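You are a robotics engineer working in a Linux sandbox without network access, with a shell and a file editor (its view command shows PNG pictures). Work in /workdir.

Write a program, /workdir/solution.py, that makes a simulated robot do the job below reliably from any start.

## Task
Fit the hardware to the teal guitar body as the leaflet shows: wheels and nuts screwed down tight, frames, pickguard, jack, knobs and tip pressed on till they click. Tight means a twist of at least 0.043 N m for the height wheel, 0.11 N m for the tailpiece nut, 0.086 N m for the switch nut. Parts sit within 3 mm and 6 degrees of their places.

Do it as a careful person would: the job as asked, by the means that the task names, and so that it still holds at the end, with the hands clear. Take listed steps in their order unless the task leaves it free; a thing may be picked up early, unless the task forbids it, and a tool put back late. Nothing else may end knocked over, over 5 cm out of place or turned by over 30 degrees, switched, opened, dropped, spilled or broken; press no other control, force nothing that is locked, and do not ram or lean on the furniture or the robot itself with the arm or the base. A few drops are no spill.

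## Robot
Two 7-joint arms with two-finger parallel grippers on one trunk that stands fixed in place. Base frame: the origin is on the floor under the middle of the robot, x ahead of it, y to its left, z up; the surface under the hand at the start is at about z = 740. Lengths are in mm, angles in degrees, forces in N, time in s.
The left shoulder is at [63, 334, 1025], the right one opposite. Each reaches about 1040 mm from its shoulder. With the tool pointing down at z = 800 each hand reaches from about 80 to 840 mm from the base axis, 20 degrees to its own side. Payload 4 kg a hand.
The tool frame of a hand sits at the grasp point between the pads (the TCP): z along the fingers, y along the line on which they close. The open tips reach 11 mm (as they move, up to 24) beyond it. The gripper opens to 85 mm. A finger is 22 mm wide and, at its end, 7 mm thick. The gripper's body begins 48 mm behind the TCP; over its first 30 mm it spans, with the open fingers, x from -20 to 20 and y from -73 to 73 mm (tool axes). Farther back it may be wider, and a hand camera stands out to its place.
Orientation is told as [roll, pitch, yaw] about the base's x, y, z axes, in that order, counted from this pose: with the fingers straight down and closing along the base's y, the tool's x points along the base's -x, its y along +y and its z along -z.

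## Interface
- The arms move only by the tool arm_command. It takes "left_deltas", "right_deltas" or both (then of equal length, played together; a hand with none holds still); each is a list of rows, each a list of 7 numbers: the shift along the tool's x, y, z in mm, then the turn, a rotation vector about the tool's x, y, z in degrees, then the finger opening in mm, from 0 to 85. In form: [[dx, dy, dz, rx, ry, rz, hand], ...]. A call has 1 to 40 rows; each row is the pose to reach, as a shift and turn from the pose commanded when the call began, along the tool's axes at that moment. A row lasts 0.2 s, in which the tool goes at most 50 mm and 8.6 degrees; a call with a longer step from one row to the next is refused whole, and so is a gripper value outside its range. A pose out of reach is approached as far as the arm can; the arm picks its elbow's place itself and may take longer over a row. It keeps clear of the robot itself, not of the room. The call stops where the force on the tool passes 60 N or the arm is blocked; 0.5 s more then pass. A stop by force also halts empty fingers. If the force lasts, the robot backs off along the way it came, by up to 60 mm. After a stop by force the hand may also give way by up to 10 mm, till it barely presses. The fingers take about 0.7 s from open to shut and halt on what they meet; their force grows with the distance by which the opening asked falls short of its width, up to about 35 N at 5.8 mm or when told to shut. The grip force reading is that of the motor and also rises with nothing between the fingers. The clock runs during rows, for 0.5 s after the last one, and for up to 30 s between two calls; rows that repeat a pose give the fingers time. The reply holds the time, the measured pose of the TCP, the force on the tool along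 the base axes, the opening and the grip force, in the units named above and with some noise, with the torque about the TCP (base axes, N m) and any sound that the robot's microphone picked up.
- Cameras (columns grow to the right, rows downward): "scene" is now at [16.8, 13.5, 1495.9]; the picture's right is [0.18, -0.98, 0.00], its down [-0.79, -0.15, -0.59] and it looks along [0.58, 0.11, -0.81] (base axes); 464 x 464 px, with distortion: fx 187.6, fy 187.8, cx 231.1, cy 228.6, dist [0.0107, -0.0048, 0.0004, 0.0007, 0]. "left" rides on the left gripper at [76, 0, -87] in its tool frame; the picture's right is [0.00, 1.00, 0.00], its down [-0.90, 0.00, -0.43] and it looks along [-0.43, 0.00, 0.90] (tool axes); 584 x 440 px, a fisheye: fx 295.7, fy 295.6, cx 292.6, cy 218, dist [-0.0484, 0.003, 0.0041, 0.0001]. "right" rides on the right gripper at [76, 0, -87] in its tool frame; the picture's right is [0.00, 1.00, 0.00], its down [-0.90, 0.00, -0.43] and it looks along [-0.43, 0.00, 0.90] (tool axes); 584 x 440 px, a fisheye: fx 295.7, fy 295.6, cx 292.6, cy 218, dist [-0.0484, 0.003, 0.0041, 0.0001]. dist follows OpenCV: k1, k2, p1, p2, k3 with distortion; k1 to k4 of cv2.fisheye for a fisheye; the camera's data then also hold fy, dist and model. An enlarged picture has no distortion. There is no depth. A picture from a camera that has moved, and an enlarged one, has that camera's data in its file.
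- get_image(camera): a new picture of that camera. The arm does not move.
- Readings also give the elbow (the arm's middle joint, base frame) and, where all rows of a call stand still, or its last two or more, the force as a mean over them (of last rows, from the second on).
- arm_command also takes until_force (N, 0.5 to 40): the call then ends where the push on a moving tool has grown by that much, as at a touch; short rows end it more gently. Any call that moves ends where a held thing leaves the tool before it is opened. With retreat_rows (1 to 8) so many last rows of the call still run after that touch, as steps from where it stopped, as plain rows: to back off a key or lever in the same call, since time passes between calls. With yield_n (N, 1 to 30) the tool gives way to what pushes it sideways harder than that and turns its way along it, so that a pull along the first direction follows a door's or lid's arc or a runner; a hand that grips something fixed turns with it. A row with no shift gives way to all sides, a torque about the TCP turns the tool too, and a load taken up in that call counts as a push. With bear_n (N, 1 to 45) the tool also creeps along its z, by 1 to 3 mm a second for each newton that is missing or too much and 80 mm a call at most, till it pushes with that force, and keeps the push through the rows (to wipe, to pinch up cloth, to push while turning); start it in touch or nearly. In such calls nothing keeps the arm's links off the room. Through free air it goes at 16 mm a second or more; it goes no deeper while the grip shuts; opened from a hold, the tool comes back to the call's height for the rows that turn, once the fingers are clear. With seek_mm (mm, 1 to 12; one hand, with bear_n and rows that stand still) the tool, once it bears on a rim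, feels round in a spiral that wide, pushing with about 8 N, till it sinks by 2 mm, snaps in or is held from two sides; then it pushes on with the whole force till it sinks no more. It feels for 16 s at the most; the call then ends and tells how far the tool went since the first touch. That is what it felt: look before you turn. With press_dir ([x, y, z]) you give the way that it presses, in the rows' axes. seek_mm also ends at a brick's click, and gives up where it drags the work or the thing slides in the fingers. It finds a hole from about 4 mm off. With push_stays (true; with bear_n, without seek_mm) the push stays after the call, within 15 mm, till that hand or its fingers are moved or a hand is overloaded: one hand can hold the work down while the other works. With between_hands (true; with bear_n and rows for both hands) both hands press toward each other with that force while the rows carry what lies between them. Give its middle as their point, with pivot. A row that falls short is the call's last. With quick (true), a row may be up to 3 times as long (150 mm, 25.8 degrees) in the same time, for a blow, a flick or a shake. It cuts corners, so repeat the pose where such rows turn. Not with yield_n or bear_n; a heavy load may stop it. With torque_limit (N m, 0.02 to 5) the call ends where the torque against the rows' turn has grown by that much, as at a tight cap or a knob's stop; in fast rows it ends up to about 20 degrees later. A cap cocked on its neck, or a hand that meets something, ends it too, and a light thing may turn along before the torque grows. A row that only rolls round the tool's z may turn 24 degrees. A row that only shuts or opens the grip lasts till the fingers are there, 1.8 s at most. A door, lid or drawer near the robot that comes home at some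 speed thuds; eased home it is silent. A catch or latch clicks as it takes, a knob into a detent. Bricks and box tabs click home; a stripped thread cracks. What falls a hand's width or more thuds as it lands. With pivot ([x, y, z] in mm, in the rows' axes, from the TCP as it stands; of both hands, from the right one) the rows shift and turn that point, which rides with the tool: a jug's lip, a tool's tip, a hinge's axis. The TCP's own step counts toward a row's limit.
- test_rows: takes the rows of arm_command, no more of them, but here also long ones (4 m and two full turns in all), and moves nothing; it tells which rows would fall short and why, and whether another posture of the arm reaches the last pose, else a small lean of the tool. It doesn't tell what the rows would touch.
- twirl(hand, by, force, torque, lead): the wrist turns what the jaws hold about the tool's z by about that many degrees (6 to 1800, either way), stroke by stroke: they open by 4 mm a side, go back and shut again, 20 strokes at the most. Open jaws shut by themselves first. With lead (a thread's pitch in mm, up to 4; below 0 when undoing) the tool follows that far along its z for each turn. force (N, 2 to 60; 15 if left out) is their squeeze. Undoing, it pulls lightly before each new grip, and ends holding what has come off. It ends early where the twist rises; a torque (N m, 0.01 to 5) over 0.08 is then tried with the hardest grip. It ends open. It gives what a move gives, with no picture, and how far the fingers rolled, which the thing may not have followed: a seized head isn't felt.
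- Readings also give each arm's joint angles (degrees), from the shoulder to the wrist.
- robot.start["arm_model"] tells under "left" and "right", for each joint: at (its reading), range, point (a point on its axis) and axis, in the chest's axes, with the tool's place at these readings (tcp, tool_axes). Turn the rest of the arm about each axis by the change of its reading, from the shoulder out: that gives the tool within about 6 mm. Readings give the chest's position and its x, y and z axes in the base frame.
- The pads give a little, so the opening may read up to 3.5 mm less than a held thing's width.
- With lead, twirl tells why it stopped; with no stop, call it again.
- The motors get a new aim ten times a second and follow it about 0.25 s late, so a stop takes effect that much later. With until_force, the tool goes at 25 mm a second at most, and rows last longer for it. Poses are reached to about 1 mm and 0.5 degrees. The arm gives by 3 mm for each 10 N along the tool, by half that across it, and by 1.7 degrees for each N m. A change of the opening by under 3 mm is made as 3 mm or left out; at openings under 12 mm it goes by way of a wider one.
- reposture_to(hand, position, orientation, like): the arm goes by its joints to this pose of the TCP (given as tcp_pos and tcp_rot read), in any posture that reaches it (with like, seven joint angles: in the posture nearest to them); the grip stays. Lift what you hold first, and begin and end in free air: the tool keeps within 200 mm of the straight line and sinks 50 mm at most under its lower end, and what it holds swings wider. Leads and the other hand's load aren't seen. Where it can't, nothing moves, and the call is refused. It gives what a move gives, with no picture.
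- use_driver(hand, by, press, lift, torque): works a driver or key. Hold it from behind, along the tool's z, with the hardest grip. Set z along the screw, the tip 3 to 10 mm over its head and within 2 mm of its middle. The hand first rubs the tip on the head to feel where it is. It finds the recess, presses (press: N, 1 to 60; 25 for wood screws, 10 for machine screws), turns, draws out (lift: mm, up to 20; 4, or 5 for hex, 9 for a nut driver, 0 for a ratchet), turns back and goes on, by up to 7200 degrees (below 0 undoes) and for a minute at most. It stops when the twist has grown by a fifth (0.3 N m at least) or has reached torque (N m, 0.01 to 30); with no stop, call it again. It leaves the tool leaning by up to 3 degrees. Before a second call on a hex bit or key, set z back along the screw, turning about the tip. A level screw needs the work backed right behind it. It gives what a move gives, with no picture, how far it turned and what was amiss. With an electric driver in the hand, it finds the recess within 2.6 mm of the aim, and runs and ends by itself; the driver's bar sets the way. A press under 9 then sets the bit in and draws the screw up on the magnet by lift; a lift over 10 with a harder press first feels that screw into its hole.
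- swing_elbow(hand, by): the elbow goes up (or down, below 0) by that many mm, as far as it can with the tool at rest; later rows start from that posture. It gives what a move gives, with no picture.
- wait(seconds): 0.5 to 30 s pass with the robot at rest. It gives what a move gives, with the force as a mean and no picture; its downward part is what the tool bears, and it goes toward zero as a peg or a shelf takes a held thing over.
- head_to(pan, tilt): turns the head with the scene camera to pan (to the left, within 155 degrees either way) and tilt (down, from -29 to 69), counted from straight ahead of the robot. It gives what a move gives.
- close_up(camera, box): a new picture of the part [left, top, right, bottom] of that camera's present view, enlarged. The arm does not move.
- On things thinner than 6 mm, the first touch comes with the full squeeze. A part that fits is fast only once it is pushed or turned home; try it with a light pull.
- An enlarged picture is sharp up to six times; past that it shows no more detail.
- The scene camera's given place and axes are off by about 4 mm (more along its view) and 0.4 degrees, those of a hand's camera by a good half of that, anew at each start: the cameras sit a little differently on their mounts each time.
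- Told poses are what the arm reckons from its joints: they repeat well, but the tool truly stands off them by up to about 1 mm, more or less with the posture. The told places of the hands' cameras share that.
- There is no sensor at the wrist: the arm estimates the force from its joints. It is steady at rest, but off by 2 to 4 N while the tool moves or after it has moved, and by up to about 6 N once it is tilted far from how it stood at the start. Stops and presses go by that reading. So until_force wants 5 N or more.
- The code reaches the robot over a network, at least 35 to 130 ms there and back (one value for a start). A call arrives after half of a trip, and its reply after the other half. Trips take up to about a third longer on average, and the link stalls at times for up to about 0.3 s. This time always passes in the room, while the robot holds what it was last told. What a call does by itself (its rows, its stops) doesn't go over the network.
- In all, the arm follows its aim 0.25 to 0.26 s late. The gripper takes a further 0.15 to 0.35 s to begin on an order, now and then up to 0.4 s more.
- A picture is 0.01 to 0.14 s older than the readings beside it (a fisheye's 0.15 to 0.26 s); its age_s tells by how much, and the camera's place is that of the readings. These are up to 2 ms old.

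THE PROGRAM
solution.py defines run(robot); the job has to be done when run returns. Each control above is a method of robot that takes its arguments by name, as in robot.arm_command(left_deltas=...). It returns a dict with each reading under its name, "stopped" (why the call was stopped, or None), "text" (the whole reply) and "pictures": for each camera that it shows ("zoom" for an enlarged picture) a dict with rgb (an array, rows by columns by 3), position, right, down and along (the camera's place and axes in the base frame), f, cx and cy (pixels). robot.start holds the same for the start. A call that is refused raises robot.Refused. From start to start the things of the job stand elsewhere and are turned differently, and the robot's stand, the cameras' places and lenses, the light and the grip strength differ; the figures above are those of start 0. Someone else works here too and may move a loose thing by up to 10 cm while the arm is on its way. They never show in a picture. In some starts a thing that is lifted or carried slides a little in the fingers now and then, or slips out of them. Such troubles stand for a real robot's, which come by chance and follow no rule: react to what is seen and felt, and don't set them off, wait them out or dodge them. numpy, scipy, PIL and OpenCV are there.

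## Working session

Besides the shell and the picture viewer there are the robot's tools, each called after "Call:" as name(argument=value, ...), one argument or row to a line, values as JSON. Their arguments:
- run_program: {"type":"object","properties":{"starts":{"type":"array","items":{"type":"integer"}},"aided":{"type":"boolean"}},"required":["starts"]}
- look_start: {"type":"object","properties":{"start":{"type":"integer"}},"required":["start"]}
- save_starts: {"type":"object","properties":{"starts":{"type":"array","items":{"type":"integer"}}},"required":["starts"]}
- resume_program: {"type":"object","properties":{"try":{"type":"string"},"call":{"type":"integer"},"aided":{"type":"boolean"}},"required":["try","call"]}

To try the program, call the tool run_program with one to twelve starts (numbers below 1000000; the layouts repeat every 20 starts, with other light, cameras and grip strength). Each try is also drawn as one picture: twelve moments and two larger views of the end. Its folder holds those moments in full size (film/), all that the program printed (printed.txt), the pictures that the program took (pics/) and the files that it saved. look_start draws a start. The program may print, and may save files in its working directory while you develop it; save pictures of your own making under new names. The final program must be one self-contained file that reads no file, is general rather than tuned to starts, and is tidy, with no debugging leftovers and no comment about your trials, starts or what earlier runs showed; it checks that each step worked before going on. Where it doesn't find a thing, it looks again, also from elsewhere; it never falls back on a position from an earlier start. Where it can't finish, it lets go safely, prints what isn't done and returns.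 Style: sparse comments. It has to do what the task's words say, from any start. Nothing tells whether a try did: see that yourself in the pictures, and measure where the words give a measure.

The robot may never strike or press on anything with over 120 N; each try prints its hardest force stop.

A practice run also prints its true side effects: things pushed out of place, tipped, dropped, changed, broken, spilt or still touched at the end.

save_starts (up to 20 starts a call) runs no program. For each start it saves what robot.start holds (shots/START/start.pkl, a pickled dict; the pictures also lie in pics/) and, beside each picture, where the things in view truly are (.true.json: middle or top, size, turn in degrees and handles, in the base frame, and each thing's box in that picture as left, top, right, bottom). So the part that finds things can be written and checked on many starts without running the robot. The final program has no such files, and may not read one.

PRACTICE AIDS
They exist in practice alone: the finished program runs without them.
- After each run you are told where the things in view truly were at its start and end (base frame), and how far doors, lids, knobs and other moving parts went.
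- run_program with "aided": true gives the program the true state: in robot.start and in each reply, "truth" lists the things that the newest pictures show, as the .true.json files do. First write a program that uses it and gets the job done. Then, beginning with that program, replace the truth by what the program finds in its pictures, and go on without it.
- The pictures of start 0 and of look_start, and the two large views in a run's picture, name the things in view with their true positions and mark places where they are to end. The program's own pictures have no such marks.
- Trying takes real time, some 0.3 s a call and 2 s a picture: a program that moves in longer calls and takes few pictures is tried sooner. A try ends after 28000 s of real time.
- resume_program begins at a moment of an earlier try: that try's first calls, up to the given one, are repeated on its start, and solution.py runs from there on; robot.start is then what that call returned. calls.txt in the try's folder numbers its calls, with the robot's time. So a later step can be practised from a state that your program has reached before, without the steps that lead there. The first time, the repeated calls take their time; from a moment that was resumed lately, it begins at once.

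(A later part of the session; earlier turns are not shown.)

```bash
cd /workdir/dev; cat hook.py rec.py mk.sh sm.py lg.sh cl.sh tc.sh vw.py ed.py; python3 sm.py 023
```

```text
exec(open('/workdir/dev/dbg.py').read())
import traceback, copyreg
IMS=[]; LOOKS=[]; CUR={}; DEPTH=[0]
SH={id(k.shape):k.name for k in KINDS[::-1]}
def rel(f): return f'{f[:3,3]} {turn_of(f)}'
def flush_look():
    if CUR.get('plan') is not None:
        txt=f"{CUR['n']} {CUR['tag']} "+' '.join(f'{n[:3]}{n[-2:]}:{s:.2f}' for n,s in sorted(CUR['scores'],key=lambda x:-x[1])[:2])
        IMS.append(draw(CUR['plan'],CUR['items'][-1:] if CUR['tag']!='scout' else [(p.kind.shape,p.frame) for p in JOB.bench.loose],300,txt)); k=(len(IMS)-1)//24
        sheet(IMS[k*24:],6,f'sheet{k}.jpg')
        if CUR['tag']!='scout': log('  LOOK',txt,*CUR['notes'])
        LOOKS.append({a:b for a,b in CUR.items() if a not in('plan','items')}); pickle.dump(LOOKS,open('looks.pkl','wb'))
    CUR.clear()
_init=Plan.__init__
def init(self,picture,camera,middle,half,grain,blockers=()):
    flush_look(); _init(self,picture,camera,middle,half,grain,blockers)
    tag=[f.name for f in traceback.extract_stack() if f.name not in('look','init','head_plan','w')][-1]
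    arm=min(JOB.arms,key=lambda a:norm(a.frame[:3,3]-camera[:3,3]))
    CUR.update(plan=self,n=JOB.robot.n,tag=tag,scores=[],items=[],notes=[],pic={**picture,'rgb':cv2.imencode('.jpg',picture['rgb'],[1,97])[1]},args=(camera,middle,half,grain),hand=arm.frame,width=arm.width,body=JOB.bench.body,fits=[],load=arm.load and (arm.load.kind.name,arm.load.frame),fitted=[(p.kind.name,p.frame) for p in JOB.bench.fitted])
Plan.__init__=init
_scan=Plan.scan
def scan(self,shape,frames,*a,**k):
    r=_scan(self,shape,frames,*a,**k)
    if CUR.get('plan') is self and CUR['tag']!='scout':
        if r[0][0]>=max([s for _,s in CUR['scores']],default=0): CUR['items'].append((shape,r[0][1]))
        CUR['scores'].append((SH.get(id(shape),'other'),r[0][0]))
    return r
Plan.scan=scan
_fit=fit
def fit(sights,frame,*a,**k):
    r=_fit(sights,frame,*a,**k)
    if CUR.get('plan') is sights[-1][0]:
        CUR['items'].append((sights[-1][1],r[0])); CUR['fits'].append((SH.get(id(sights[-1][1]),'other'),r[0])); CUR['notes']=[f'fit {r[1]:.2f}',rel(r[0])]
        pl=sights[-1][0]; kk=[k for k in KINDS if k.shape is sights[-1][1]]
        if kk and CUR['tag']=='examine':
            t=np.array(Part(kk[0],r[0]).tone(pl)); CUR['notes'].append(f'tone {t}')
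    return r
fit.__name__='fit'
def show(x):
    if isinstance(x,Arm): return x.side
    if isinstance(x,Site): return f'{x.kind.name}@{tuple(map(float,x.at))}'
    if isinstance(x,Part): return f'{x.kind.name}{x.frame[:3,3].round(1)}'
    if isinstance(x,np.ndarray) and x.shape==(4,4): return rel(x)
    if isinstance(x,tuple): return ' '.join(map(show,x))
    return str(x)
def trace(cls,name):
    if not hasattr(cls,name): return
    f=getattr(cls,name)
    def w(self,*a,**k):
        if name=='complete': save(self)
        if name not in QUIET: flush_look(); log('>',name,*map(show,a),f'[{time.time()-T0:.0f}s]')
        try: r=f(self,*a,**k)
        except Exception as e:
            flush_look()
            if not getattr(e,'told',0): log('!!',name,repr(e)); e.told=1
            raise
        flush_look()
        if name=='sight_load' and a[0].load: log('  HELD',rel(a[0].load.frame))
        if name=='examine': log('  EXAM',show(a[1]),'->',show(r))
        if name=='sight_site' and r is not None: log('  LOCAL',rel(inverse(self.bench.body@a[1].frame(0))@r@a[1].frame(0)))
        if name=='sight_site' and r is not None: SITE[:]=r,a[1]
        if name=='release': SITE.clear()
        if name=='release': log('  FOOT',rel(inverse(self.bench.body)@r.frame))
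        if name=='inspect':
            B=self.bench.body; log('  TRUTH',[(t['name'],carry(inverse(B),t['centre']).round(1).tolist(),[round(z-787,1) for z in t['foot_top_z']],t['tilt'],t['yaw']) for t in NEW if t['name'] in NAMES and norm(carry(inverse(B),t['centre'])[:2]-a[1].at)<12])
        return r
    setattr(cls,name,w)
_tw=Arm.twist
def twist(self,p):
    r=_tw(self,p)
    if self.opening>20: log('  TWIST',round(getattr(self,'last',0)-r,3))
    self.last=r; return r
Arm.twist=twist
_feel=Arm.feel
def foot(a): return (inverse(JOB.bench.body)@a.frame@a.load.frame)[:3,3]
def feel(self,*a):
    r=_feel(self,*a)
    if self.load and SITE:
        f=(inverse(SITE[0])@self.frame@self.load.frame)[:3,3]-[*SITE[1].at,0]; log('  FELT',SITE[1].kind.name.replace(' ','_'),self.side,*(turn([0,0,-yaw_of(inverse(SITE[0])@self.frame)])@f).round(2),round(f[2]-SITE[1].caught,1))
    return r
Arm.feel=feel
SITE=[]
QUIET=('examine','sight_load','sight_site','release','inspect')
for n in 'complete survey sweep scout seek pick set_down insert lay press screw rescue turn_over refind'.split()+list(QUIET): trace(Fitter,n)
class Pk(pickle.Pickler):
    def persistent_id(s,o):
        if isinstance(o,Kind): return ('kind',o.name)
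        if isinstance(o,Part): return ('part',o.kind.name,o.frame.tolist())
class Upk(pickle.Unpickler):
    def persistent_load(s,p):
        k=[k for k in KINDS if k.name==p[1]][0]
        return k if p[0]=='kind' else Part(k,np.array(p[2]))
def save(job):
    Pk(open(f'state{job.robot.n}.pkl','wb')).dump((job.bench.__dict__,[{k:v for k,v in a.__dict__.items() if k!='robot'} for a in job.arms]))
def restore(job,fn):
    b,arms=Upk(open(fn,'rb')).load(); job.bench=Bench(); job.bench.__dict__.update(b); job.arms=[]
    for d in arms: a=Arm.__new__(Arm); a.__dict__.update(d); a.robot=job.robot; job.arms.append(a)
def run(robot):
    global JOB,T0
    T0=time.time(); robot=Spy(robot)
    try:
        if robot.start['t']>0:
            JOB=Fitter.__new__(Fitter); JOB.robot=robot; restore(JOB,STATE); robot.n=int(STATE.split('state')[-1][:-4])
        else: JOB=Fitter(robot)
        MAIN(JOB); log('END OK')
    except Exception: log(traceback.format_exc()); print('FAILED')
    flush_look(); save(JOB); log('real',time.time()-T0,'fitted',len(JOB.bench.fitted),'missing',[k.name for k in JOB.missing()])
ATTEMPTS=4; ONLY=range(99)
def MAIN(job):
    job.survey()
    for i,site in enumerate(STEPS):
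        if i not in ONLY: continue
        try: job.complete(site)
        except Exception as e:
            log('SKIPPED',show(site),traceback.format_exc(limit=-2)); print('SKIPPED',show(site),e); job.put_away()
    job.put_away()
import pickle, time, os
np.set_printoptions(suppress=True,linewidth=200,precision=2)
LOG=open('log.txt','w',buffering=1)
def log(*a): print(*a,file=LOG)
TRUTH={}; NEW=[]
class Spy:
    def __init__(s,robot): s._r=robot; s.start=robot.start; s.Refused=robot.Refused; s.n=0; s._see(robot.start)
    def _see(s,r):
        if r.get('truth'):
            NEW[:]=r['truth']
            for t in r['truth']:
                if 'centre' in t: TRUTH[t['name'],tuple(t['centre'])]=(s.n,t)
    def __getattr__(s,name):
        def call(**kw):
            s.n+=1
            r=getattr(s._r,name)(**kw); s._see(r)
            k=kw.get('hand') or ('left' if 'left_deltas' in kw else 'right' if 'right_deltas' in kw else getattr(s,'__dict__').get('k','left')); s.k=k
            if k+'_tcp_pos' in r:
                extra=[l.split('; the commanded')[0].replace('the force on the tool changed by as much as was asked','TOUCH') for l in r['text'].split('\n') if not l.startswith(('t:','left_','right_','chest','head')) and 'joints allow' not in l]
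                opts={a:(f'{len(b)}r w{b[-1][6]:.0f}' if a.endswith('deltas') else b) for a,b in kw.items() if a!='hand'}
                log(f"  #{s.n} {r['t']} {k[0]}",name if name!='arm_command' else '',*[f'{b}' if a.endswith('deltas') else f'{a}={b}' for a,b in opts.items()],'>',*r[k+'_tcp_pos'],'|',*r[k+'_tcp_rot'],'F',*r[k+'_wrist_force'],'Mz',r[k+'_moment'][2],'w',r[k+'_gripper_width'],r[k+'_grip_force'],'q7',r[k+'_joint angles'][6],'ez',round(r[k+'_elbow'][2]),*extra)
            return r
        return call
def pack(p):
    return {**p,'rgb':cv2.imencode('.png',p['rgb'])[1]}
#!/bin/sh
# mk.sh [extra python line ...] : dev build
cd /workdir/dev; cat p1_vision.py p2_models.py p3_arm.py p4_bench.py p5_job.py rec.py hook.py > ../solution.py
for l in "$@"; do printf '%s\n' "$l" >> ../solution.py; done
(cd /tmp && python3 /workdir/solution.py)
# sm.py run.. : one line per step
import sys,re,glob
for r in sys.argv[1:]:
  for d in sorted(glob.glob(f'/workdir/runs/{r}*' if '_' not in r else f'/workdir/runs/{r}')):
    print('==',d.split('/')[-1]); out=[]; n=0
    for l in open(d+'/log.txt'):
        w=l.split()
        if l.startswith('  #'): n=w[0][1:]
        if l.startswith('> complete'): out.append([f"{n}:"+l[11:].split('@')[0].split()[-1]])
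        elif not out: continue
        elif l.startswith('  TWIST'): out[-1].append(f'{float(w[1])*100:.0f}')
        elif l.startswith('  FELT'): out[-1].append('.')
        elif l.startswith('  FOOT'): out[-1].append('z%.1f'%float(re.findall(r'-?\d+\.\d*',l)[2]))
        elif l.startswith('!!'): out[-1].append('!'+w[1]+'#'+n)
        elif l.startswith('> ') and w[1] in('set_down','seek','sweep','rescue'): out[-1].append(w[1].upper())
        elif ' inspect ' in l and 'LOOK' in l: out[-1].append('i'+l.split(':')[1][2:4])
        for h in re.findall('snap|pop|crack|thud',l if l.startswith('  #') else ''): out and out[-1].append(h)
    print(' | '.join(' '.join(o).replace('. ','.') for o in out))
#!/bin/sh
# lg.sh run  : condensed log
grep -v "^  #\|EXAM\|calibrate\|^> scout" /workdir/runs/$1/log.txt | sed -n '/> complete/,$p' | sed 's/  */ /g;s/\[ /[/g;s/ \]/]/g' | cut -c1-${2:-140}
#!/bin/sh
# cl.sh run from to : raw calls
awk -v a=$2 -v b=$3 '/^  #/{n=substr($1,2)+0; if(n>=a&&n<=b)print}' /workdir/runs/$1/log.txt | sed 's/  */ /g;s/stopped in row/row/;s/(left hand): //;s/(right hand): //;s/until_force/uf/;s/quick=True/Q/' | cut -c1-${4:-150}
#!/bin/sh
# tc.sh run from to : touches with held frames
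awk -v a=$2 -v b=$3 '/^  #/{n=substr($1,2)+0} (n>=a&&n<=b&&(/until_force/||/HELD/||/LOCAL/||/examine/))' /workdir/runs/$1/log.txt | sed 's/  */ /g;s/stopped in row/row/;s/(left hand): //;s/(right hand): //;s/until_force/uf/;s/q7.*ez [0-9]*//;s/\[ /[/g' | cut -c1-${4:-150}
# vw.py size run:n[,n..] ... : redraw logged looks
for f in ('p1_vision','p2_models','p3_arm','p4_bench','dbg'): exec(open('/workdir/dev/'+f+'.py').read())
K={k.name:k for k in KINDS}
def looks(r): return {c['n']:c for c in pickle.load(open(f'/workdir/runs/{r}/looks.pkl','rb'))}
def plan_of(c): return Plan(un(c['pic']),*c['args'],[(gripper_shape(c['width']),c['hand'])])
def shape_of(c):
    b=Bench(); b.fitted=[Part(K[n],f) for n,f in c['fitted']]; return b.shape()
if __name__=='__main__':
    ims=[]; size=int(sys.argv[1])
    for a in sys.argv[2:]:
        r,ns=a.split(':'); L=looks(r)
        for n in ns.split(','):
            c=L[abs(int(n))]; it=[(K[k].shape if k in K else shape_of(c),f) for k,f in c['fits'][-1:]]
            if c['tag']=='sight_load': it=[(K[c['load'][0]].shape,c['fits'][-1][1]@c['load'][1])]
            if c['tag']=='inspect': it=[]
            if not it and c['tag']=='sight_site': it=[(shape_of(c),c['body'])]
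            ims.append(draw(plan_of(c),it if int(n)>0 else [],size,f"{r} {n} {c['tag']}"))
    sheet(ims,min(len(ims),1800//size))
def sub(fn,*pairs):
    s=open('/workdir/dev/'+fn).read()
    for a,b in zip(pairs[::2],pairs[1::2]):
        assert s.count(a)==1,(s.count(a),a)
        s=s.replace(a,b)
    open('/workdir/dev/'+fn,'w').write(s)
def cut(fn,a,b,new):
    s=open('/workdir/dev/'+fn).read(); i=s.index(a); j=s.index(b,i+1) if b else len(s)
    open('/workdir/dev/'+fn,'w').write(s[:i]+new+s[j:])
== 023_start11
84:tailpiece .z3.6 i79 | 105:wheel .z4.5 2 2 7 4 17 13 10 18 i79 | 147:wheel .z4.1 5 3 5 20 21 11 9 19 i80 | 189:bridge ..z12.0 i84 | 211:nut .z17.0 12 10 6 8 10 16 20 12 i82 | 258:nut .z17.5 13 15 6 17 i80 | 296:pickup .z-12.3 i80 | 315:pickup .z-12.0 i84 | 334:pickguard .z7.0 snap i84 | 358:frame .....z2.3 snap i84 | 393:frame .z1.1 snap i83 | 416:jack SET_DOWN z-0.3 .z-7.0 snap i81 | 455:plate ...z1.8 i83 | 480:knob .z4.0 snap i74 | 503:knob ...z4.0 snap i73 | 532:knob ...z4.3 snap i72 | 561:knob .z4.2 snap i73 | 584:ring .z1.6 i82 | 604:nut .z7.9 -14 1 -1 -2 15 17 8 10 i74 | 649:tip .z18.4 !press#672 !press#679 !press#686 !press#693
== 023_start13
85:tailpiece .z3.3 i81 | 107:wheel .z3.8 -0 -3 9 21 i79 | 140:wheel ...............!insert#199 ...............!insert#251 ...............!insert#303 ........z5.0 1 1 7 19 i78 | 350:bridge .z10.2 i82 | 369:nut .z16.2 2 -0 -8 0 4 -6 -1 -2 23 15 14 17 i79 | 427:nut .z16.4 -2 4 1 -2 18 6 10 29 i77 | 475:pickup .z-11.8 i83 | 496:pickup .z-12.1 i84 | 517:pickguard .z7.5 snap i87 | 541:frame ...z1.1 snap i85 | 570:frame .z1.2 snap i84 | 593:jack ....z-4.0 snap i32 i31 !inspect#630 i26 i26 !inspect#643 i26 i26 !inspect#656 i26 i27 !inspect#669 | 674:plate !insert#687 .z2.6 i80 | 699:knob .z3.7 snap i75 | 722:knob .......z3.4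 snap i73 | 763:knob ...z5.0 snap i71 | 792:knob .z3.8 snap i71 | 815:ring .z1.3 i80 | 835:nut .z8.4 1 12 -17 -6 -7 9 15 34 i75 | 879:tip .z19.6 snap i72
== 023_start14
85:tailpiece .z3.0 i82 | 107:wheel .z4.4 -9 8 19 8 i81 | 140:wheel .z4.2 6 12 4 16 i80 | 173:bridge .z10.6 i84 | 192:nut .z16.7 -7 8 -22 1 3 -10 1 4 17 10 0 11 i80 | 249:nut .z16.6 -1 1 11 -9 1 0 6 14 4 18 2 4 0 25 8 16 i82 | 314:pickup .z-12.1 i82 | 333:pickup .z-11.9 i83 | 354:pickguard .z7.2 snap i84 | 377:frame ...z1.0 snap i83 | 406:frame .z1.1 snap i81 | 429:jack .......z-3.8 snap i80 | 472:plate ..z2.5 i80 | 495:knob ........z3.7 snap i72 | 539:knob .z3.5 snap i71 | 562:knob .z4.0 snap i72 | 585:knob .z3.7 snap i72 | 608:ring ...z2.2 i78 | 634:nut .z8.1 2 -1 -1 0 -1 15 15 4 i72 | 679:tip .z19.5 snap i71
== 023_start21
78:tailpiece .z2.9 i80 | 99:wheel .z4.3 6 0 1 7 6 24 13 2 i76 | 142:wheel .z4.2 -0 3 9 23 i76 | 175:bridge .z10.4 i82 | 194:nut .z16.8 0 -2 -6 6 9 19 3 3 i81 | 242:nut .z16.6 -0 -2 0 -8 22 15 -0 33 i78 | 290:pickup .z-11.8 i75 | 309:pickup .z-12.0 i82 | 329:pickguard .z7.1 snap i83 | 352:frame .z1.4 snap i83 | 375:frame .z1.4 snap i82 | 399:jack SET_DOWN z-4.0 .z-4.4 !press#438 !press#445 !press#452 !press#459 | 460:plate ..z2.3 i79 | 482:knob ...............!insert#541 .z6.4 snap i74 | 557:knob .z4.5 snap i72 | 580:knob .z3.7 snap i70 | 603:knob .z3.9 snap i69 | 626:ring .z3.5 i79 | 646:nut .z8.0 -7 1 1 -0 9 25 10 3 i72 | 691:tip .z19.8 snap i73
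== 023_start3
86:tailpiece .z3.1 i81 | 106:wheel .z4.2 3 1 5 13 13 27 9 18 i80 | 148:wheel .z4.2 5 7 20 11 i78 | 181:bridge .z10.3 i81 | 200:nut .z16.8 27 12 -1 22 i78 | 238:nut SEEK !pick#244 SWEEP .z16.2 6 18 11 8 i80 | 307:pickup .z-12.1 i81 | 329:pickup !pick#332 !pick#333 !pick#334 !pick#335 | 336:pickguard .z7.5 snap i86 | 358:frame .z1.4 snap i84 | 381:frame .z1.3 snap i82 | 404:jack .z-3.8 snap i76 | 431:plate .z2.0 i83 | 451:knob .z3.7 snap i67 | 474:knob ...............!insert#533 ..............z6.3 snap i73 | 588:knob ...z3.9 snap i73 | 617:knob ........z3.7 snap i73 | 664:ring ...z4.4 i81 | 689:nut .z7.8 -1 1 1 -0 33 -5 9 9 i75 | 734:tip !pick#738 !pick#739 !pick#740 !pick#741
== 023_start4
85:tailpiece .z2.6 i78 | 107:wheel .z4.6 1 2 5 23 20 30 5 19 i79 | 149:wheel .z4.2 1 3 18 14 i78 | 182:bridge .z10.4 i82 | 201:nut .z16.9 -3 -2 4 -1 8 7 17 5 i78 | 249:nut .z16.9 -4 -2 -2 0 8 14 5 14 i77 | 297:pickup .z-12.1 i81 | 318:pickup .z-11.8 i82 | 339:pickguard .z7.5 snap i83 | 363:frame ..z1.4 snap i84 | 389:frame .z1.3 snap i79 | 412:jack .z-4.1 snap i76 | 440:plate .....z2.1 i81 | 471:knob .z4.0 snap i67 | 494:knob !insert#503 SEEK SEEK !pick#513 !insert#525 SEEK SEEK !pick#537 | 543:knob SEEK !pick#548 ...z4.0 snap i69 | 579:knob SWEEP SEEK !pick#616 SEEK !pick#625 SEEK !pick#634 SEEK !pick#643 | 648:ring ...z1.6 i78 | 672:nut .z8.0 -3 4 -3 -2 16 17 12 8 i75 | 717:tip .z19.6 !press#740 !press#747 !press#754 snap i73
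== 023_start6
86:tailpiece .z3.2 i80 | 107:wheel .z4.1 3 6 5 19 i81 | 140:wheel ..z4.3 -1 3 5 6 10 19 3 9 i80 | 186:bridge !pick#194 SEEK !pick#200 .z10.3 i82 | 220:nut .z16.4 -1 19 5 4 3 9 3 4 3 22 14 4 i80 | 276:nut .z16.4 12 2 12 -8 22 2 20 2 i77 | 323:pickup .z-11.4 i79 | 344:pickup .z-12.2 i85 | 363:pickguard .z7.6 snap i84 | 386:frame ...z1.1 snap i83 | 415:frame ...z1.2 snap i82 | 444:jack .z-4.3 snap i79 | 474:plate .z2.3 i76 | 494:knob ..z4.2 snap i76 | 520:knob ..z3.8 snap i76 | 546:knob ....z6.4 snap i76 | 578:knob .......z3.5 snap i75 | 619:ring .z3.6 i83 | 640:nut .z8.5 -9 -27 -21 -1 15 -0 38 24 i74 | 685:tip .z19.9 !press#708 snap i72
== 023_start8
80:tailpiece .z2.8 i76 | 101:wheel .z4.5 4 7 22 13 i78 | 134:wheel .z4.4 5 4 19 10 i76 | 167:bridge !pick#175 SEEK !pick#181 .z10.4 i79 | 201:nut .z16.4 -1 -3 1 2 2 8 17 6 i79 | 249:nut .z16.7 -2 1 -3 4 10 8 15 9 i77 | 297:pickup .z-11.8 i73 | 318:pickup .z-11.9 i80 | 337:pickguard ..z7.2 snap i79 | 363:frame ..z0.9 snap i80 | 389:frame .z1.4 snap i77 | 412:jack !insert#421 SEEK SWEEP SWEEP SWEEP SWEEP SWEEP SWEEP SWEEP SWEEP SWEEP !complete#622 | 624:plate ......z3.1 i78 | 658:knob .z3.8 snap i72 | 681:knob ....z5.1 snap i73 | 713:knob ...z3.9 snap i71 | 742:knob !insert#751 SEEK SEEK !pick#761 SEEK !pick#768 SEEK !pick#775 | 778:ring ...z2.5 i75 | 802:nut !insert#815 .z7.9 -1 1 -2 -3 24 15 7 24 i68 | 853:tip .z19.4 snap i70
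```

```bash
cd /workdir/dev; awk '/^  #329 /,/^  #337 /' ../runs/023_start3/log.txt | cut -c1-260; awk '/^  #734 /,/^  #743 /' ../runs/023_start3/log.txt | cut -c1-260
```

```text
  #329 815.2 r wait seconds=0.5 > 447.2 32.4 871.7 | -0.1 0.2 -179.9 F 2.5 1.3 -0.6 Mz -0.06 w 43.3 0.2 q7 -24.9 ez 1339
  LOOK 330 inspect picup:0.81
  TRUTH [('cream pickup', [-0.6, -49.6, 0.8], [-12.0, 13.0], 0, 90.0)]
> complete pickup@(0.0, -136.0) [1034s]
> pick left pickup[ 335.9 -293.3  740. ] pickup@(0.0, -136.0) [1034s]
  #331 821.1 r  25r w43 > 258.7 -679.8 1023.1 | 0.3 -0.1 29.9 F 2.4 1.1 -0.6 Mz 0.12 w 43.3 0.0 q7 -58.6 ez 1392
  #332 827.5 l  32r w48 > 590.4 71.5 912.3 | -0.1 0.0 -150.5 F 1.1 0.8 0.4 Mz -0.11 w 48.0 0.1 q7 -92.7 ez 1174 left hand out of reach, approached as far as the arm can: row 25 (row 25: joint 1 at its end (1 is at the shoulder); short by 7.0 mm and 1.0 degrees
!! pick Setback('the left arm fell short: out of reach')
> pick left pickup[ 335.9 -293.3  740. ] pickup@(0.0, -136.0) [1045s]
  #333 828.5 l  14r w48 > 590.5 70.6 911.3 | 0.0 0.0 -150.5 F 1.0 0.9 1.2 Mz 0.03 w 48.0 0.0 q7 -92.5 ez 1178 left hand out of reach, approached as far as the arm can: row 2 (row 2: joint 1 at its end (1 is at the shoulder); short by 38.0 mm and 5.0 degrees)
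!! pick Setback('the left arm fell short: out of reach')
> pick left pickup[ 335.9 -293.3  740. ] pickup@(0.0, -136.0) [1047s]
  #334 829.6 l  14r w48 > 590.6 70.7 911.5 | 0.0 0.0 -150.5 F 0.9 0.9 1.3 Mz 0.03 w 48.0 0.0 q7 -92.5 ez 1178 left hand out of reach, approached as far as the arm can: row 2 (row 2: joint 1 at its end (1 is at the shoulder); short by 38.0 mm and 5.0 degrees)
!! pick Setback('the left arm fell short: out of reach')
> pick left pickup[ 335.9 -293.3  740. ] pickup@(0.0, -136.0) [1048s]
  #335 830.6 l  14r w48 > 590.8 69.5 911.4 | 0.0 0.0 -150.5 F 1.1 0.8 0.8 Mz -0.06 w 48.0 0.1 q7 -92.5 ez 1178 left hand out of reach, approached as far as the arm can: row 2 (row 2: joint 1 at its end (1 is at the shoulder); short by 38.0 mm and 5.0 degrees)
!! pick Setback('the left arm fell short: out of reach')
SKIPPED pickup@(0.0, -136.0) Traceback (most recent call last):
  File "solution.py", line 963, in travel
    arm.follow(frames + [goal], opening)
    ~~~~~~~~~~^^^^^^^^^^^^^^^^^^^^^^^^^^
  File "solution.py", line 663, in follow
    raise Setback(f"the {self.side} arm fell short: {stopped or 'out of reach'}")
<run_path>.Setback: the left arm fell short: out of reach

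  #336 836.0 l  24r w48 > 261.2 681.2 1021.2 | 0.0 -0.4 -30.1 F 1.0 -0.5 1.8 Mz 0.02 w 48.0 0.0 q7 -138.9 ez 1302
> complete pickguard@(-78.0, -104.5) [1053s]
> pick right pickguard[ 671.6 -254.2  752. ] pickguard@(-78.0, -104.5) [1053s]
  #337 841.5 r  21r w67 > 670.0 -244.9 845.0 | -0.3 -0.1 103.1 F 1.0 0.6 1.6 Mz 0.1 w 67.2 0.1 q7 -60.6 ez 1247
  #734 1531.3 r wait seconds=0.5 > 535.9 -64.8 872.2 | 0.0 -0.1 -85.1 F 2.6 -0.7 -0.5 Mz 0.17 w 26.5 0.1 q7 28.3 ez 1246
  LOOK 735 inspect swiut:0.75
  TRUTH [('switch ring', [88.5, -146.5, 1.0], [0.0, 2.0], 0, -27.0)]
> complete switch tip@(88.0, -147.0) [2185s]
> pick left switch tip[ 258.  -330.8  740. ] switch tip@(88.0, -147.0) [2186s]
  #736 1536.8 r  21r w26 > 467.2 -535.6 972.5 | -0.3 -0.1 121.9 F 1.5 1.3 -0.5 Mz -0.04 w 26.5 0.1 q7 -51.6 ez 1389
  #737 1540.2 r  14r w26 > 260.7 -679.5 1025.0 | 0.0 0.1 29.9 F 1.6 0.1 1.3 Mz 0.03 w 26.5 0.0 q7 -96.5 ez 1430
  #738 1546.8 l  36r w23 > 588.2 68.0 914.6 | 0.4 -0.3 -136.9 F 0.1 0.4 0.1 Mz 0.06 w 22.8 0.0 q7 -106.6 ez 1180 left hand out of reach, approached as far as the arm can: row 26 (row 26: joint 1 at its end (1 is at the shoulder); short by 40.0 mm and 5.0 degre
!! pick Setback('the left arm fell short: out of reach')
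> pick left switch tip[ 258.  -330.8  740. ] switch tip@(88.0, -147.0) [2200s]
  #739 1548.3 l  16r w23 > 588.3 68.4 914.8 | 0.4 -0.2 -136.9 F 0.1 0.3 -0.1 Mz 0.05 w 22.8 0.1 q7 -106.5 ez 1180 left hand out of reach, approached as far as the arm can: row 2 (row 2: joint 1 at its end (1 is at the shoulder); short by 38.0 mm and 4.0 degree
!! pick Setback('the left arm fell short: out of reach')
> pick left switch tip[ 258.  -330.8  740. ] switch tip@(88.0, -147.0) [2201s]
  #740 1549.7 l  16r w23 > 588.2 67.3 915.0 | 0.4 -0.3 -136.9 F 0.5 0.0 0.1 Mz -0.05 w 22.8 0.0 q7 -106.6 ez 1180 left hand out of reach, approached as far as the arm can: row 2 (row 2: joint 1 at its end (1 is at the shoulder); short by 38.0 mm and 4.0 degree
!! pick Setback('the left arm fell short: out of reach')
> pick left switch tip[ 258.  -330.8  740. ] switch tip@(88.0, -147.0) [2203s]
  #741 1551.5 l  16r w23 > 588.0 66.4 914.7 | 0.4 -0.3 -136.9 F 0.7 0.2 -0.2 Mz 0.04 w 22.8 0.0 q7 -106.6 ez 1180 left hand out of reach, approached as far as the arm can: row 2 (row 2: joint 1 at its end (1 is at the shoulder); short by 38.0 mm and 4.0 degree
!! pick Setback('the left arm fell short: out of reach')
SKIPPED switch tip@(88.0, -147.0) Traceback (most recent call last):
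  File "solution.py", line 963, in travel
    arm.follow(frames + [goal], opening)
    ~~~~~~~~~~^^^^^^^^^^^^^^^^^^^^^^^^^^
  File "solution.py", line 663, in follow
    raise Setback(f"the {self.side} arm fell short: {stopped or 'out of reach'}")
<run_path>.Setback: the left arm fell short: out of reach

  #742 1556.9 l  24r w23 > 258.7 680.1 1023.2 | 0.2 0.0 -30.1 F 0.1 0.8 -1.1 Mz -0.01 w 22.8 0.0 q7 -141.3 ez 1291
END OK
real 2208.4891164302826 fitted 18 missing []
```

```bash
cd /workdir/dev; awk '/^  #494 /,/^  #553 /' ../runs/023_start4/log.txt | sed 's/  */ /g' | cut -c1-220
```

```text
 #494 1037.7 l wait seconds=0.5 > 395.5 142.7 872.0 | 0.0 0.0 -164.9 F 0.7 0.8 0.4 Mz -0.03 w 26.0 0.1 q7 8.7 ez 1312
 LOOK 495 inspect knoob:0.67
 TRUTH [('gold dome knob', [-103.2, 9.7, 12.0], [3.0, 22.0], 0, 88.0)]
> complete knob@(-103.0, 53.5) [1375s]
> pick left knob[395. 487.6 740. ] knob@(-103.0, 53.5) [1375s]
 #496 1042.3 l 12r w31 > 394.6 487.5 842.7 | -0.1 0.0 -120.1 F 0.6 0.0 0.8 Mz -0.05 w 30.8 0.1 q7 23.5 ez 1296
 #497 1043.3 l wait seconds=0.5 > 394.7 487.4 842.7 | -0.1 0.0 -120.2 F 0.3 0.2 0.6 Mz -0.05 w 30.8 0.0 q7 23.4 ez 1296
 LOOK 498 examine knoob:0.66 taiut:0.56 fit 0.75 [395.83 487.08 740. ] [-0. 0. 0.] tone [-0.53 0.36 0.88]
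 EXAM knob[395. 487.6 740. ] -> knob[395.8 487.1 740. ]
 #499 1044.8 l 3r w31 > 395.5 487.0 795.1 | -0.2 0.0 -120.2 F 1.5 -0.3 0.7 Mz -0.03 w 30.8 0.0 q7 28.2 ez 1269
 #500 1046.8 l 7r w31 until_force=9 > 396.1 487.3 767.9 | -0.1 -0.1 -120.2 F 1.0 1.0 2.7 Mz 0.05 w 30.8 0.1 q7 30.9 ez 1253
 #501 1048.4 l 2r w0 > 396.0 487.4 767.8 | -0.2 0.0 -119.7 F -0.8 -0.6 1.7 Mz 0.01 w 18.9 30.1 q7 30.4 ez 1253
 #502 1049.6 l 3r w0 > 396.4 487.9 779.5 | -0.2 -0.1 -119.7 F 1.3 1.4 0.2 Mz -0.01 w 18.9 29.9 q7 29.1 ez 1261
> insert left knob@(-103.0, 53.5) [1388s]
 #503 1051.0 l 15r w0 > 420.4 412.0 798.1 | -0.2 0.1 -131.2 F 0.0 -0.9 1.2 Mz 0.06 w 0.0 24.7 q7 26.0 ez 1278 stopped in row 4 (left hand): the held thing left the tool
!! insert Setback('the knob slipped from the fingers')
 #504 1052.4 l 4r w0 > 419.9 412.0 838.0 | -0.1 0.1 -131.1 F -0.8 0.9 0.8 Mz -0.2 w 0.0 24.0 q7 21.3 ez 1303
> seek [420.11 411.81 779.8 ] [1391s]
 #505 1055.1 l 10r w85 > 377.0 406.7 971.8 | -1.7 7.8 179.9 F 0.7 -1.3 0.6 Mz 0.01 w 84.8 0.0 q7 48.1 ez 1419
> scout left [420.11 411.81 740. ] 150 150 0.33 [1393s]
 #506 1056.2 l wait seconds=0.5 > 377.0 406.8 971.7 | -1.7 7.8 180.0 F 0.6 -1.1 0.6 Mz 0.0 w 84.8 0.0 q7 48.1 ez 1419
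 LOOK 508 examine knoob:0.56 swiip:0.52 fit 0.43 [409.39 478.16 740. ] [-0. -0. -0.] tone [-0.61 0.47 0.92]
 EXAM knob[409.2 477.6 740. ] -> knob[409.4 478.2 740. ]
> pick left knob[409.4 478.2 740. ] knob@(-103.0, 53.5) [1397s]
 #509 1060.0 l 7r w31 > 409.4 478.9 843.0 | -0.1 0.0 -165.1 F 0.8 0.5 1.3 Mz 0.05 w 31.3 0.2 q7 57.9 ez 1334
 #510 1061.1 l wait seconds=0.5 > 409.3 478.6 843.2 | -0.1 0.1 -165.1 F 0.7 0.5 1.1 Mz 0.06 w 31.3 0.1 q7 57.9 ez 1334
 LOOK 511 examine swiip:0.50 knoob:0.49
 EXAM knob[409.4 478.2 740. ] -> None
> seek [409.39 478.16 749.5 ] [1401s]
 #512 1063.5 l 7r w85 > 368.1 467.4 973.3 | -3.1 7.3 -179.8 F 1.2 0.6 1.6 Mz 0.07 w 84.8 0.2 q7 55.8 ez 1421
> scout left [409.39 478.16 740. ] 150 150 0.33 [1403s]
 #513 1064.5 l wait seconds=0.5 > 368.1 467.4 973.2 | -3.1 7.2 -179.8 F 1.1 0.7 1.7 Mz 0.06 w 84.8 0.1 q7 55.8 ez 1421
 LOOK 515 examine knoob:0.52 swiip:0.52
 EXAM knob[409.4 478.2 740. ] -> None
 LOOK 516 examine heiel:0.61 knoob:0.60 fit 0.00 [249.45 325.37 740. ] [0. 0. 0.] tone [0.19 0.13 0.1 ]
 EXAM knob[259.6 331.5 740. ] -> height wheel[249.4 325.4 740. ]
 LOOK 517 examine knoob:0.24 taiut:0.24
 EXAM knob[282.9 342.4 740. ] -> None
!! pick Setback('the knob was not where it had been seen')
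> pick left knob[421.9 578. 740. ] knob@(-103.0, 53.5) [1408s]
 #518 1069.1 l 8r w31 > 421.5 577.8 842.9 | 0.2 0.1 -165.2 F -0.4 1.0 0.8 Mz 0.05 w 31.3 0.1 q7 64.7 ez 1313
 #519 1070.2 l wait seconds=0.5 > 421.5 577.7 843.2 | 0.2 0.2 -165.2 F -0.6 1.1 0.6 Mz 0.05 w 31.3 0.1 q7 64.7 ez 1313
 LOOK 520 examine knoob:0.65 taiut:0.55 fit 0.83 [421.91 577.81 740. ] [0. 0. 0.] tone [-0.47 0.42 0.86]
 EXAM knob[421.9 578. 740. ] -> knob[421.9 577.8 740. ]
 #521 1071.6 l 3r w31 > 421.7 577.9 794.6 | 0.2 0.1 -165.2 F 1.4 -0.8 1.7 Mz 0.08 w 31.3 0.1 q7 69.0 ez 1288
 #522 1073.6 l 7r w31 until_force=9 > 422.3 578.2 768.0 | 0.1 0.2 -165.2 F 0.6 0.4 0.6 Mz -0.06 w 31.3 0.1 q7 71.0 ez 1274
 #523 1075.0 l 2r w0 > 422.4 578.0 767.8 | 0.2 0.2 -165.2 F 0.5 -0.2 0.9 Mz -0.05 w 18.4 30.0 q7 71.0 ez 1274
 #524 1076.2 l 3r w0 > 422.1 578.0 780.5 | 0.2 0.2 -165.2 F -0.3 -0.6 0.8 Mz 0.01 w 18.4 30.2 q7 69.9 ez 1282
> insert left knob@(-103.0, 53.5) [1417s]
 #525 1077.7 l 20r w0 > 448.8 505.4 797.8 | -0.4 -0.2 -175.4 F 1.1 0.8 0.9 Mz 0.01 w 0.0 21.7 q7 68.0 ez 1299 stopped in row 4 (left hand): the held thing left the tool
!! insert Setback('the knob slipped from the fingers')
 #526 1079.0 l 4r w0 > 448.4 505.2 837.9 | -0.3 -0.2 -175.4 F -0.9 1.3 1.1 Mz -0.05 w 0.0 22.0 q7 64.0 ez 1321
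> seek [448.15 505.44 779.5 ] [1420s]
 #527 1081.1 l 7r w85 > 407.3 494.0 972.8 | -3.6 7.4 180.0 F 0.6 1.7 1.4 Mz 0.01 w 85.2 0.0 q7 58.7 ez 1409
> scout left [448.15 505.44 740. ] 150 150 0.33 [1422s]
 #528 1082.2 l wait seconds=0.5 > 407.4 494.0 972.7 | -3.6 7.4 180.0 F 0.6 1.7 1.6 Mz 0.03 w 85.2 0.0 q7 58.7 ez 1409
 LOOK 530 examine knoob:0.60 swiip:0.52 fit 0.37 [426.56 562.37 740. ] [-0. 0. 0.] tone [-0.53 0.48 0.87]
 EXAM knob[427.9 561.9 740. ] -> knob[426.6 562.4 740. ]
 LOOK 531 examine swiip:0.52 knoob:0.47
 EXAM knob[410.9 477.5 740. ] -> None
 LOOK 532 examine jacck:0.50 taiut:0.48 fit 0.00 [302.76 375.58 740. ] [0. 0. 0.] tone [-0.93 0.24 0.15]
 EXAM knob[301.5 379. 740. ] -> tailpiece nut[302.8 375.6 740. ]
> pick left knob[426.6 562.4 740. ] knob@(-103.0, 53.5) [1427s]
 #533 1086.6 l 7r w31 > 426.1 563.2 842.2 | -0.2 0.0 -165.0 F 1.4 1.0 2.1 Mz -0.06 w 31.3 0.0 q7 62.3 ez 1315
 #534 1087.7 l wait seconds=0.5 > 426.3 562.9 842.5 | -0.2 0.0 -165.0 F 1.6 1.0 2.3 Mz -0.07 w 31.3 0.0 q7 62.4 ez 1315
 LOOK 535 examine knoob:0.54 swiut:0.51
 EXAM knob[426.6 562.4 740. ] -> None
> seek [426.56 562.37 749.5 ] [1431s]
 #536 1090.0 l 7r w85 > 388.0 547.1 973.4 | -4.1 6.8 179.8 F 1.3 0.6 1.1 Mz -0.01 w 85.2 0.0 q7 66.8 ez 1408
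> scout left [426.56 562.37 740. ] 150 150 0.33 [1434s]
 #537 1091.1 l wait seconds=0.5 > 388.1 547.1 973.3 | -4.1 6.8 179.8 F 1.2 0.6 1.1 Mz -0.01 w 85.2 0.2 q7 66.8 ez 1408
 LOOK 539 examine swiip:0.53 knoob:0.51
 EXAM knob[409.5 477.9 740. ] -> None
 LOOK 540 examine knoob:0.58 swiip:0.50 fit 0.50 [426.29 561.61 740. ] [-0. 0. 0.] tone [-0.53 0.47 0.9 ]
 EXAM knob[428.1 562.4 740. ] -> knob[426.3 561.6 740. ]
 LOOK 541 examine knoob:0.59 heiel:0.57 fit 0.00 [279.55 419.49 740. ] [0. 0. 0.] tone [-0.23 0.17 0.14]
 EXAM knob[279.9 415.7 740. ] -> switch nut[279.5 419.5 740. ]
 LOOK 542 examine swing:0.29 jacck:0.24
 EXAM knob[279.9 434.4 740. ] -> None
!! pick Setback('the knob was not where it had been seen')
SKIPPED knob@(-103.0, 53.5) Traceback (most recent call last):
 File "solution.py", line 1455, in w
 try: r=f(self,*a,**k)
 ~^^^^^^^^^^^^^
 File "solution.py", line 1145, in pick
 raise Setback(f"the {kind.name} was not where it had been seen")
<run_path>.Setback: the knob was not where it had been seen

 #543 1097.5 l 23r w85 > 260.8 680.3 1024.7 | -0.1 -0.1 -30.1 F 1.2 1.8 0.6 Mz -0.06 w 85.2 0.1 q7 -37.3 ez 1295
> complete knob@(-103.0, 97.5) [1445s]
> pick left knob[426.3 561.6 740. ] knob@(-103.0, 97.5) [1446s]
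 #544 1101.8 l 11r w31 > 426.4 560.9 843.7 | 0.1 0.2 -90.2 F 1.4 1.1 0.1 Mz -0.01 w 30.8 0.0 q7 -0.5 ez 1233
 #545 1102.9 l wait seconds=0.5 > 426.5 561.0 844.0 | 0.2 0.2 -90.1 F 1.3 1.3 0.3 Mz -0.01 w 30.8 0.0 q7 -0.5 ez 1233
 LOOK 546 examine knoob:0.54 swiip:0.52
 EXAM knob[426.3 561.6 740. ] -> None
> seek [426.29 561.61 749.5 ] [1451s]
 #547 1107.0 l 15r w85 > 464.8 576.8 972.9 | -4.4 7.0 -0.5 F -0.1 -0.2 0.4 Mz -0.12 w 85.2 0.1 q7 -104.5 ez 1250
> scout left [426.29 561.61 740. ] 150 150 0.33 [1455s]
 #548 1108.0 l wait seconds=0.5 > 464.8 576.8 972.9 | -4.4 7.0 -0.5 F 0.1 -0.3 0.5 Mz -0.12 w 85.2 0.0 q7 -104.4 ez 1250
 LOOK 550 examine knoob:0.52 swiip:0.46
 EXAM knob[426.3 558.5 740. ] -> None
 LOOK 551 examine knoob:0.53 swiip:0.53
 EXAM knob[407.6 475.6 740. ] -> None
!! pick Setback('the knob was not where it had been seen')
> pick left knob[366.2 440.2 740. ] knob@(-103.0, 97.5) [1460s]
 #552 1113.9 l 19r w31 > 368.4 445.0 842.9 | -0.1 -3.3 -119.9 F 0.1 -0.3 0.8 Mz -0.01 w 31.6 0.1 q7 9.7 ez 1363
 #553 1115.0 l wait seconds=0.5 > 368.6 445.0 843.0 | -0.1 -3.3 -119.9 F 0.0 -0.4 0.8 Mz -0.01 w 31.6 0.0 q7 9.7 ez 1363
```

```bash
cd /workdir/dev; cat dbg.py; python3 vw.py 400 023_start4:-498,-508,-511,-535,-546,-530 023_start8:-755,-759 ; grep -n "LOOK 75[0-9]\|LOOK 76[0-9]" ../runs/023_start8/log.txt | cut -c1-150
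```

```text
import pickle, sys, glob, os, json
from PIL import Image
np.set_printoptions(suppress=True,linewidth=200,precision=2)
def draw(plan, items, size=500, text=''):
    k=size/max(plan.rgb.shape[:2]); im=cv2.resize(plan.rgb,None,fx=k,fy=k,interpolation=cv2.INTER_CUBIC)
    for n,(shape,frame) in enumerate(items):
        P,T=plan.edges(shape,frame)
        for c in (plan.cell(carry(frame,P))+0.5)*k-0.5:
            cv2.circle(im,(int(c[1]*16),int(c[0]*16)),12,[(255,0,255),(0,255,0),(0,100,255)][n%3],-1,cv2.LINE_AA,4)
    im=np.ascontiguousarray(im[::-1,::-1]); o=np.zeros((size,size,3),np.uint8); o[:im.shape[0],:im.shape[1]]=im[:size,:size]
    cv2.putText(o,text,(3,14),0,0.45,(0,0,0),3); cv2.putText(o,text,(3,14),0,0.45,(255,255,0),1)
    return o
def sheet(ims,n,fn='/workdir/pics/t.png'):
    ims=list(ims); ims+= [ims[0]*0]*(-len(ims)%n)
    Image.fromarray(np.vstack([np.hstack(ims[i:i+n]) for i in range(0,len(ims),n)])).save(fn)
un=lambda p:{**p,'rgb':cv2.imdecode(p['rgb'],1)}
NAMES={'tailpiece':TAILPIECE,'guitar bridge':BRIDGE,'cream pickup':PICKUP,'black pickup':PICKUP,'pickup frame':FRAME,'control plate':PLATE,'pickguard':GUARD,'switch ring':RING,'height wheel':WHEEL,'tailpiece nut':NUT,'gold dome knob':KNOB,'switch nut':SWITCH_NUT,'switch tip':TIP,'output jack':JACK}
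def from_truth(t):
    k=NAMES[t['name']]; y=t['yaw']+{PLATE:0,GUARD:180}.get(k,90)
    return pose([*t['centre'][:2],740+k.stand],y)
1036:  LOOK 755 examine knoob:0.58 heiel:0.51 fit 0.38 [374.85 273.7  740.  ] [ 0.  0. -0.] tone [-0.51  0.47  0.88]
1038:  LOOK 756 examine jacck:0.59 taiut:0.53 fit 0.45 [256.81 382.64 740.  ] [-0.  0. -0.] tone [-1.1   0.17  0.12]
1043:  LOOK 759 examine knoob:0.49 taiut:0.48
1049:  LOOK 763 examine knoob:0.57 swiip:0.47 fit 0.41 [374.71 273.5  740.  ] [0. 0. 0.] tone [-0.53  0.46  0.89]
1055:  LOOK 766 examine knoob:0.50 taiut:0.48
```

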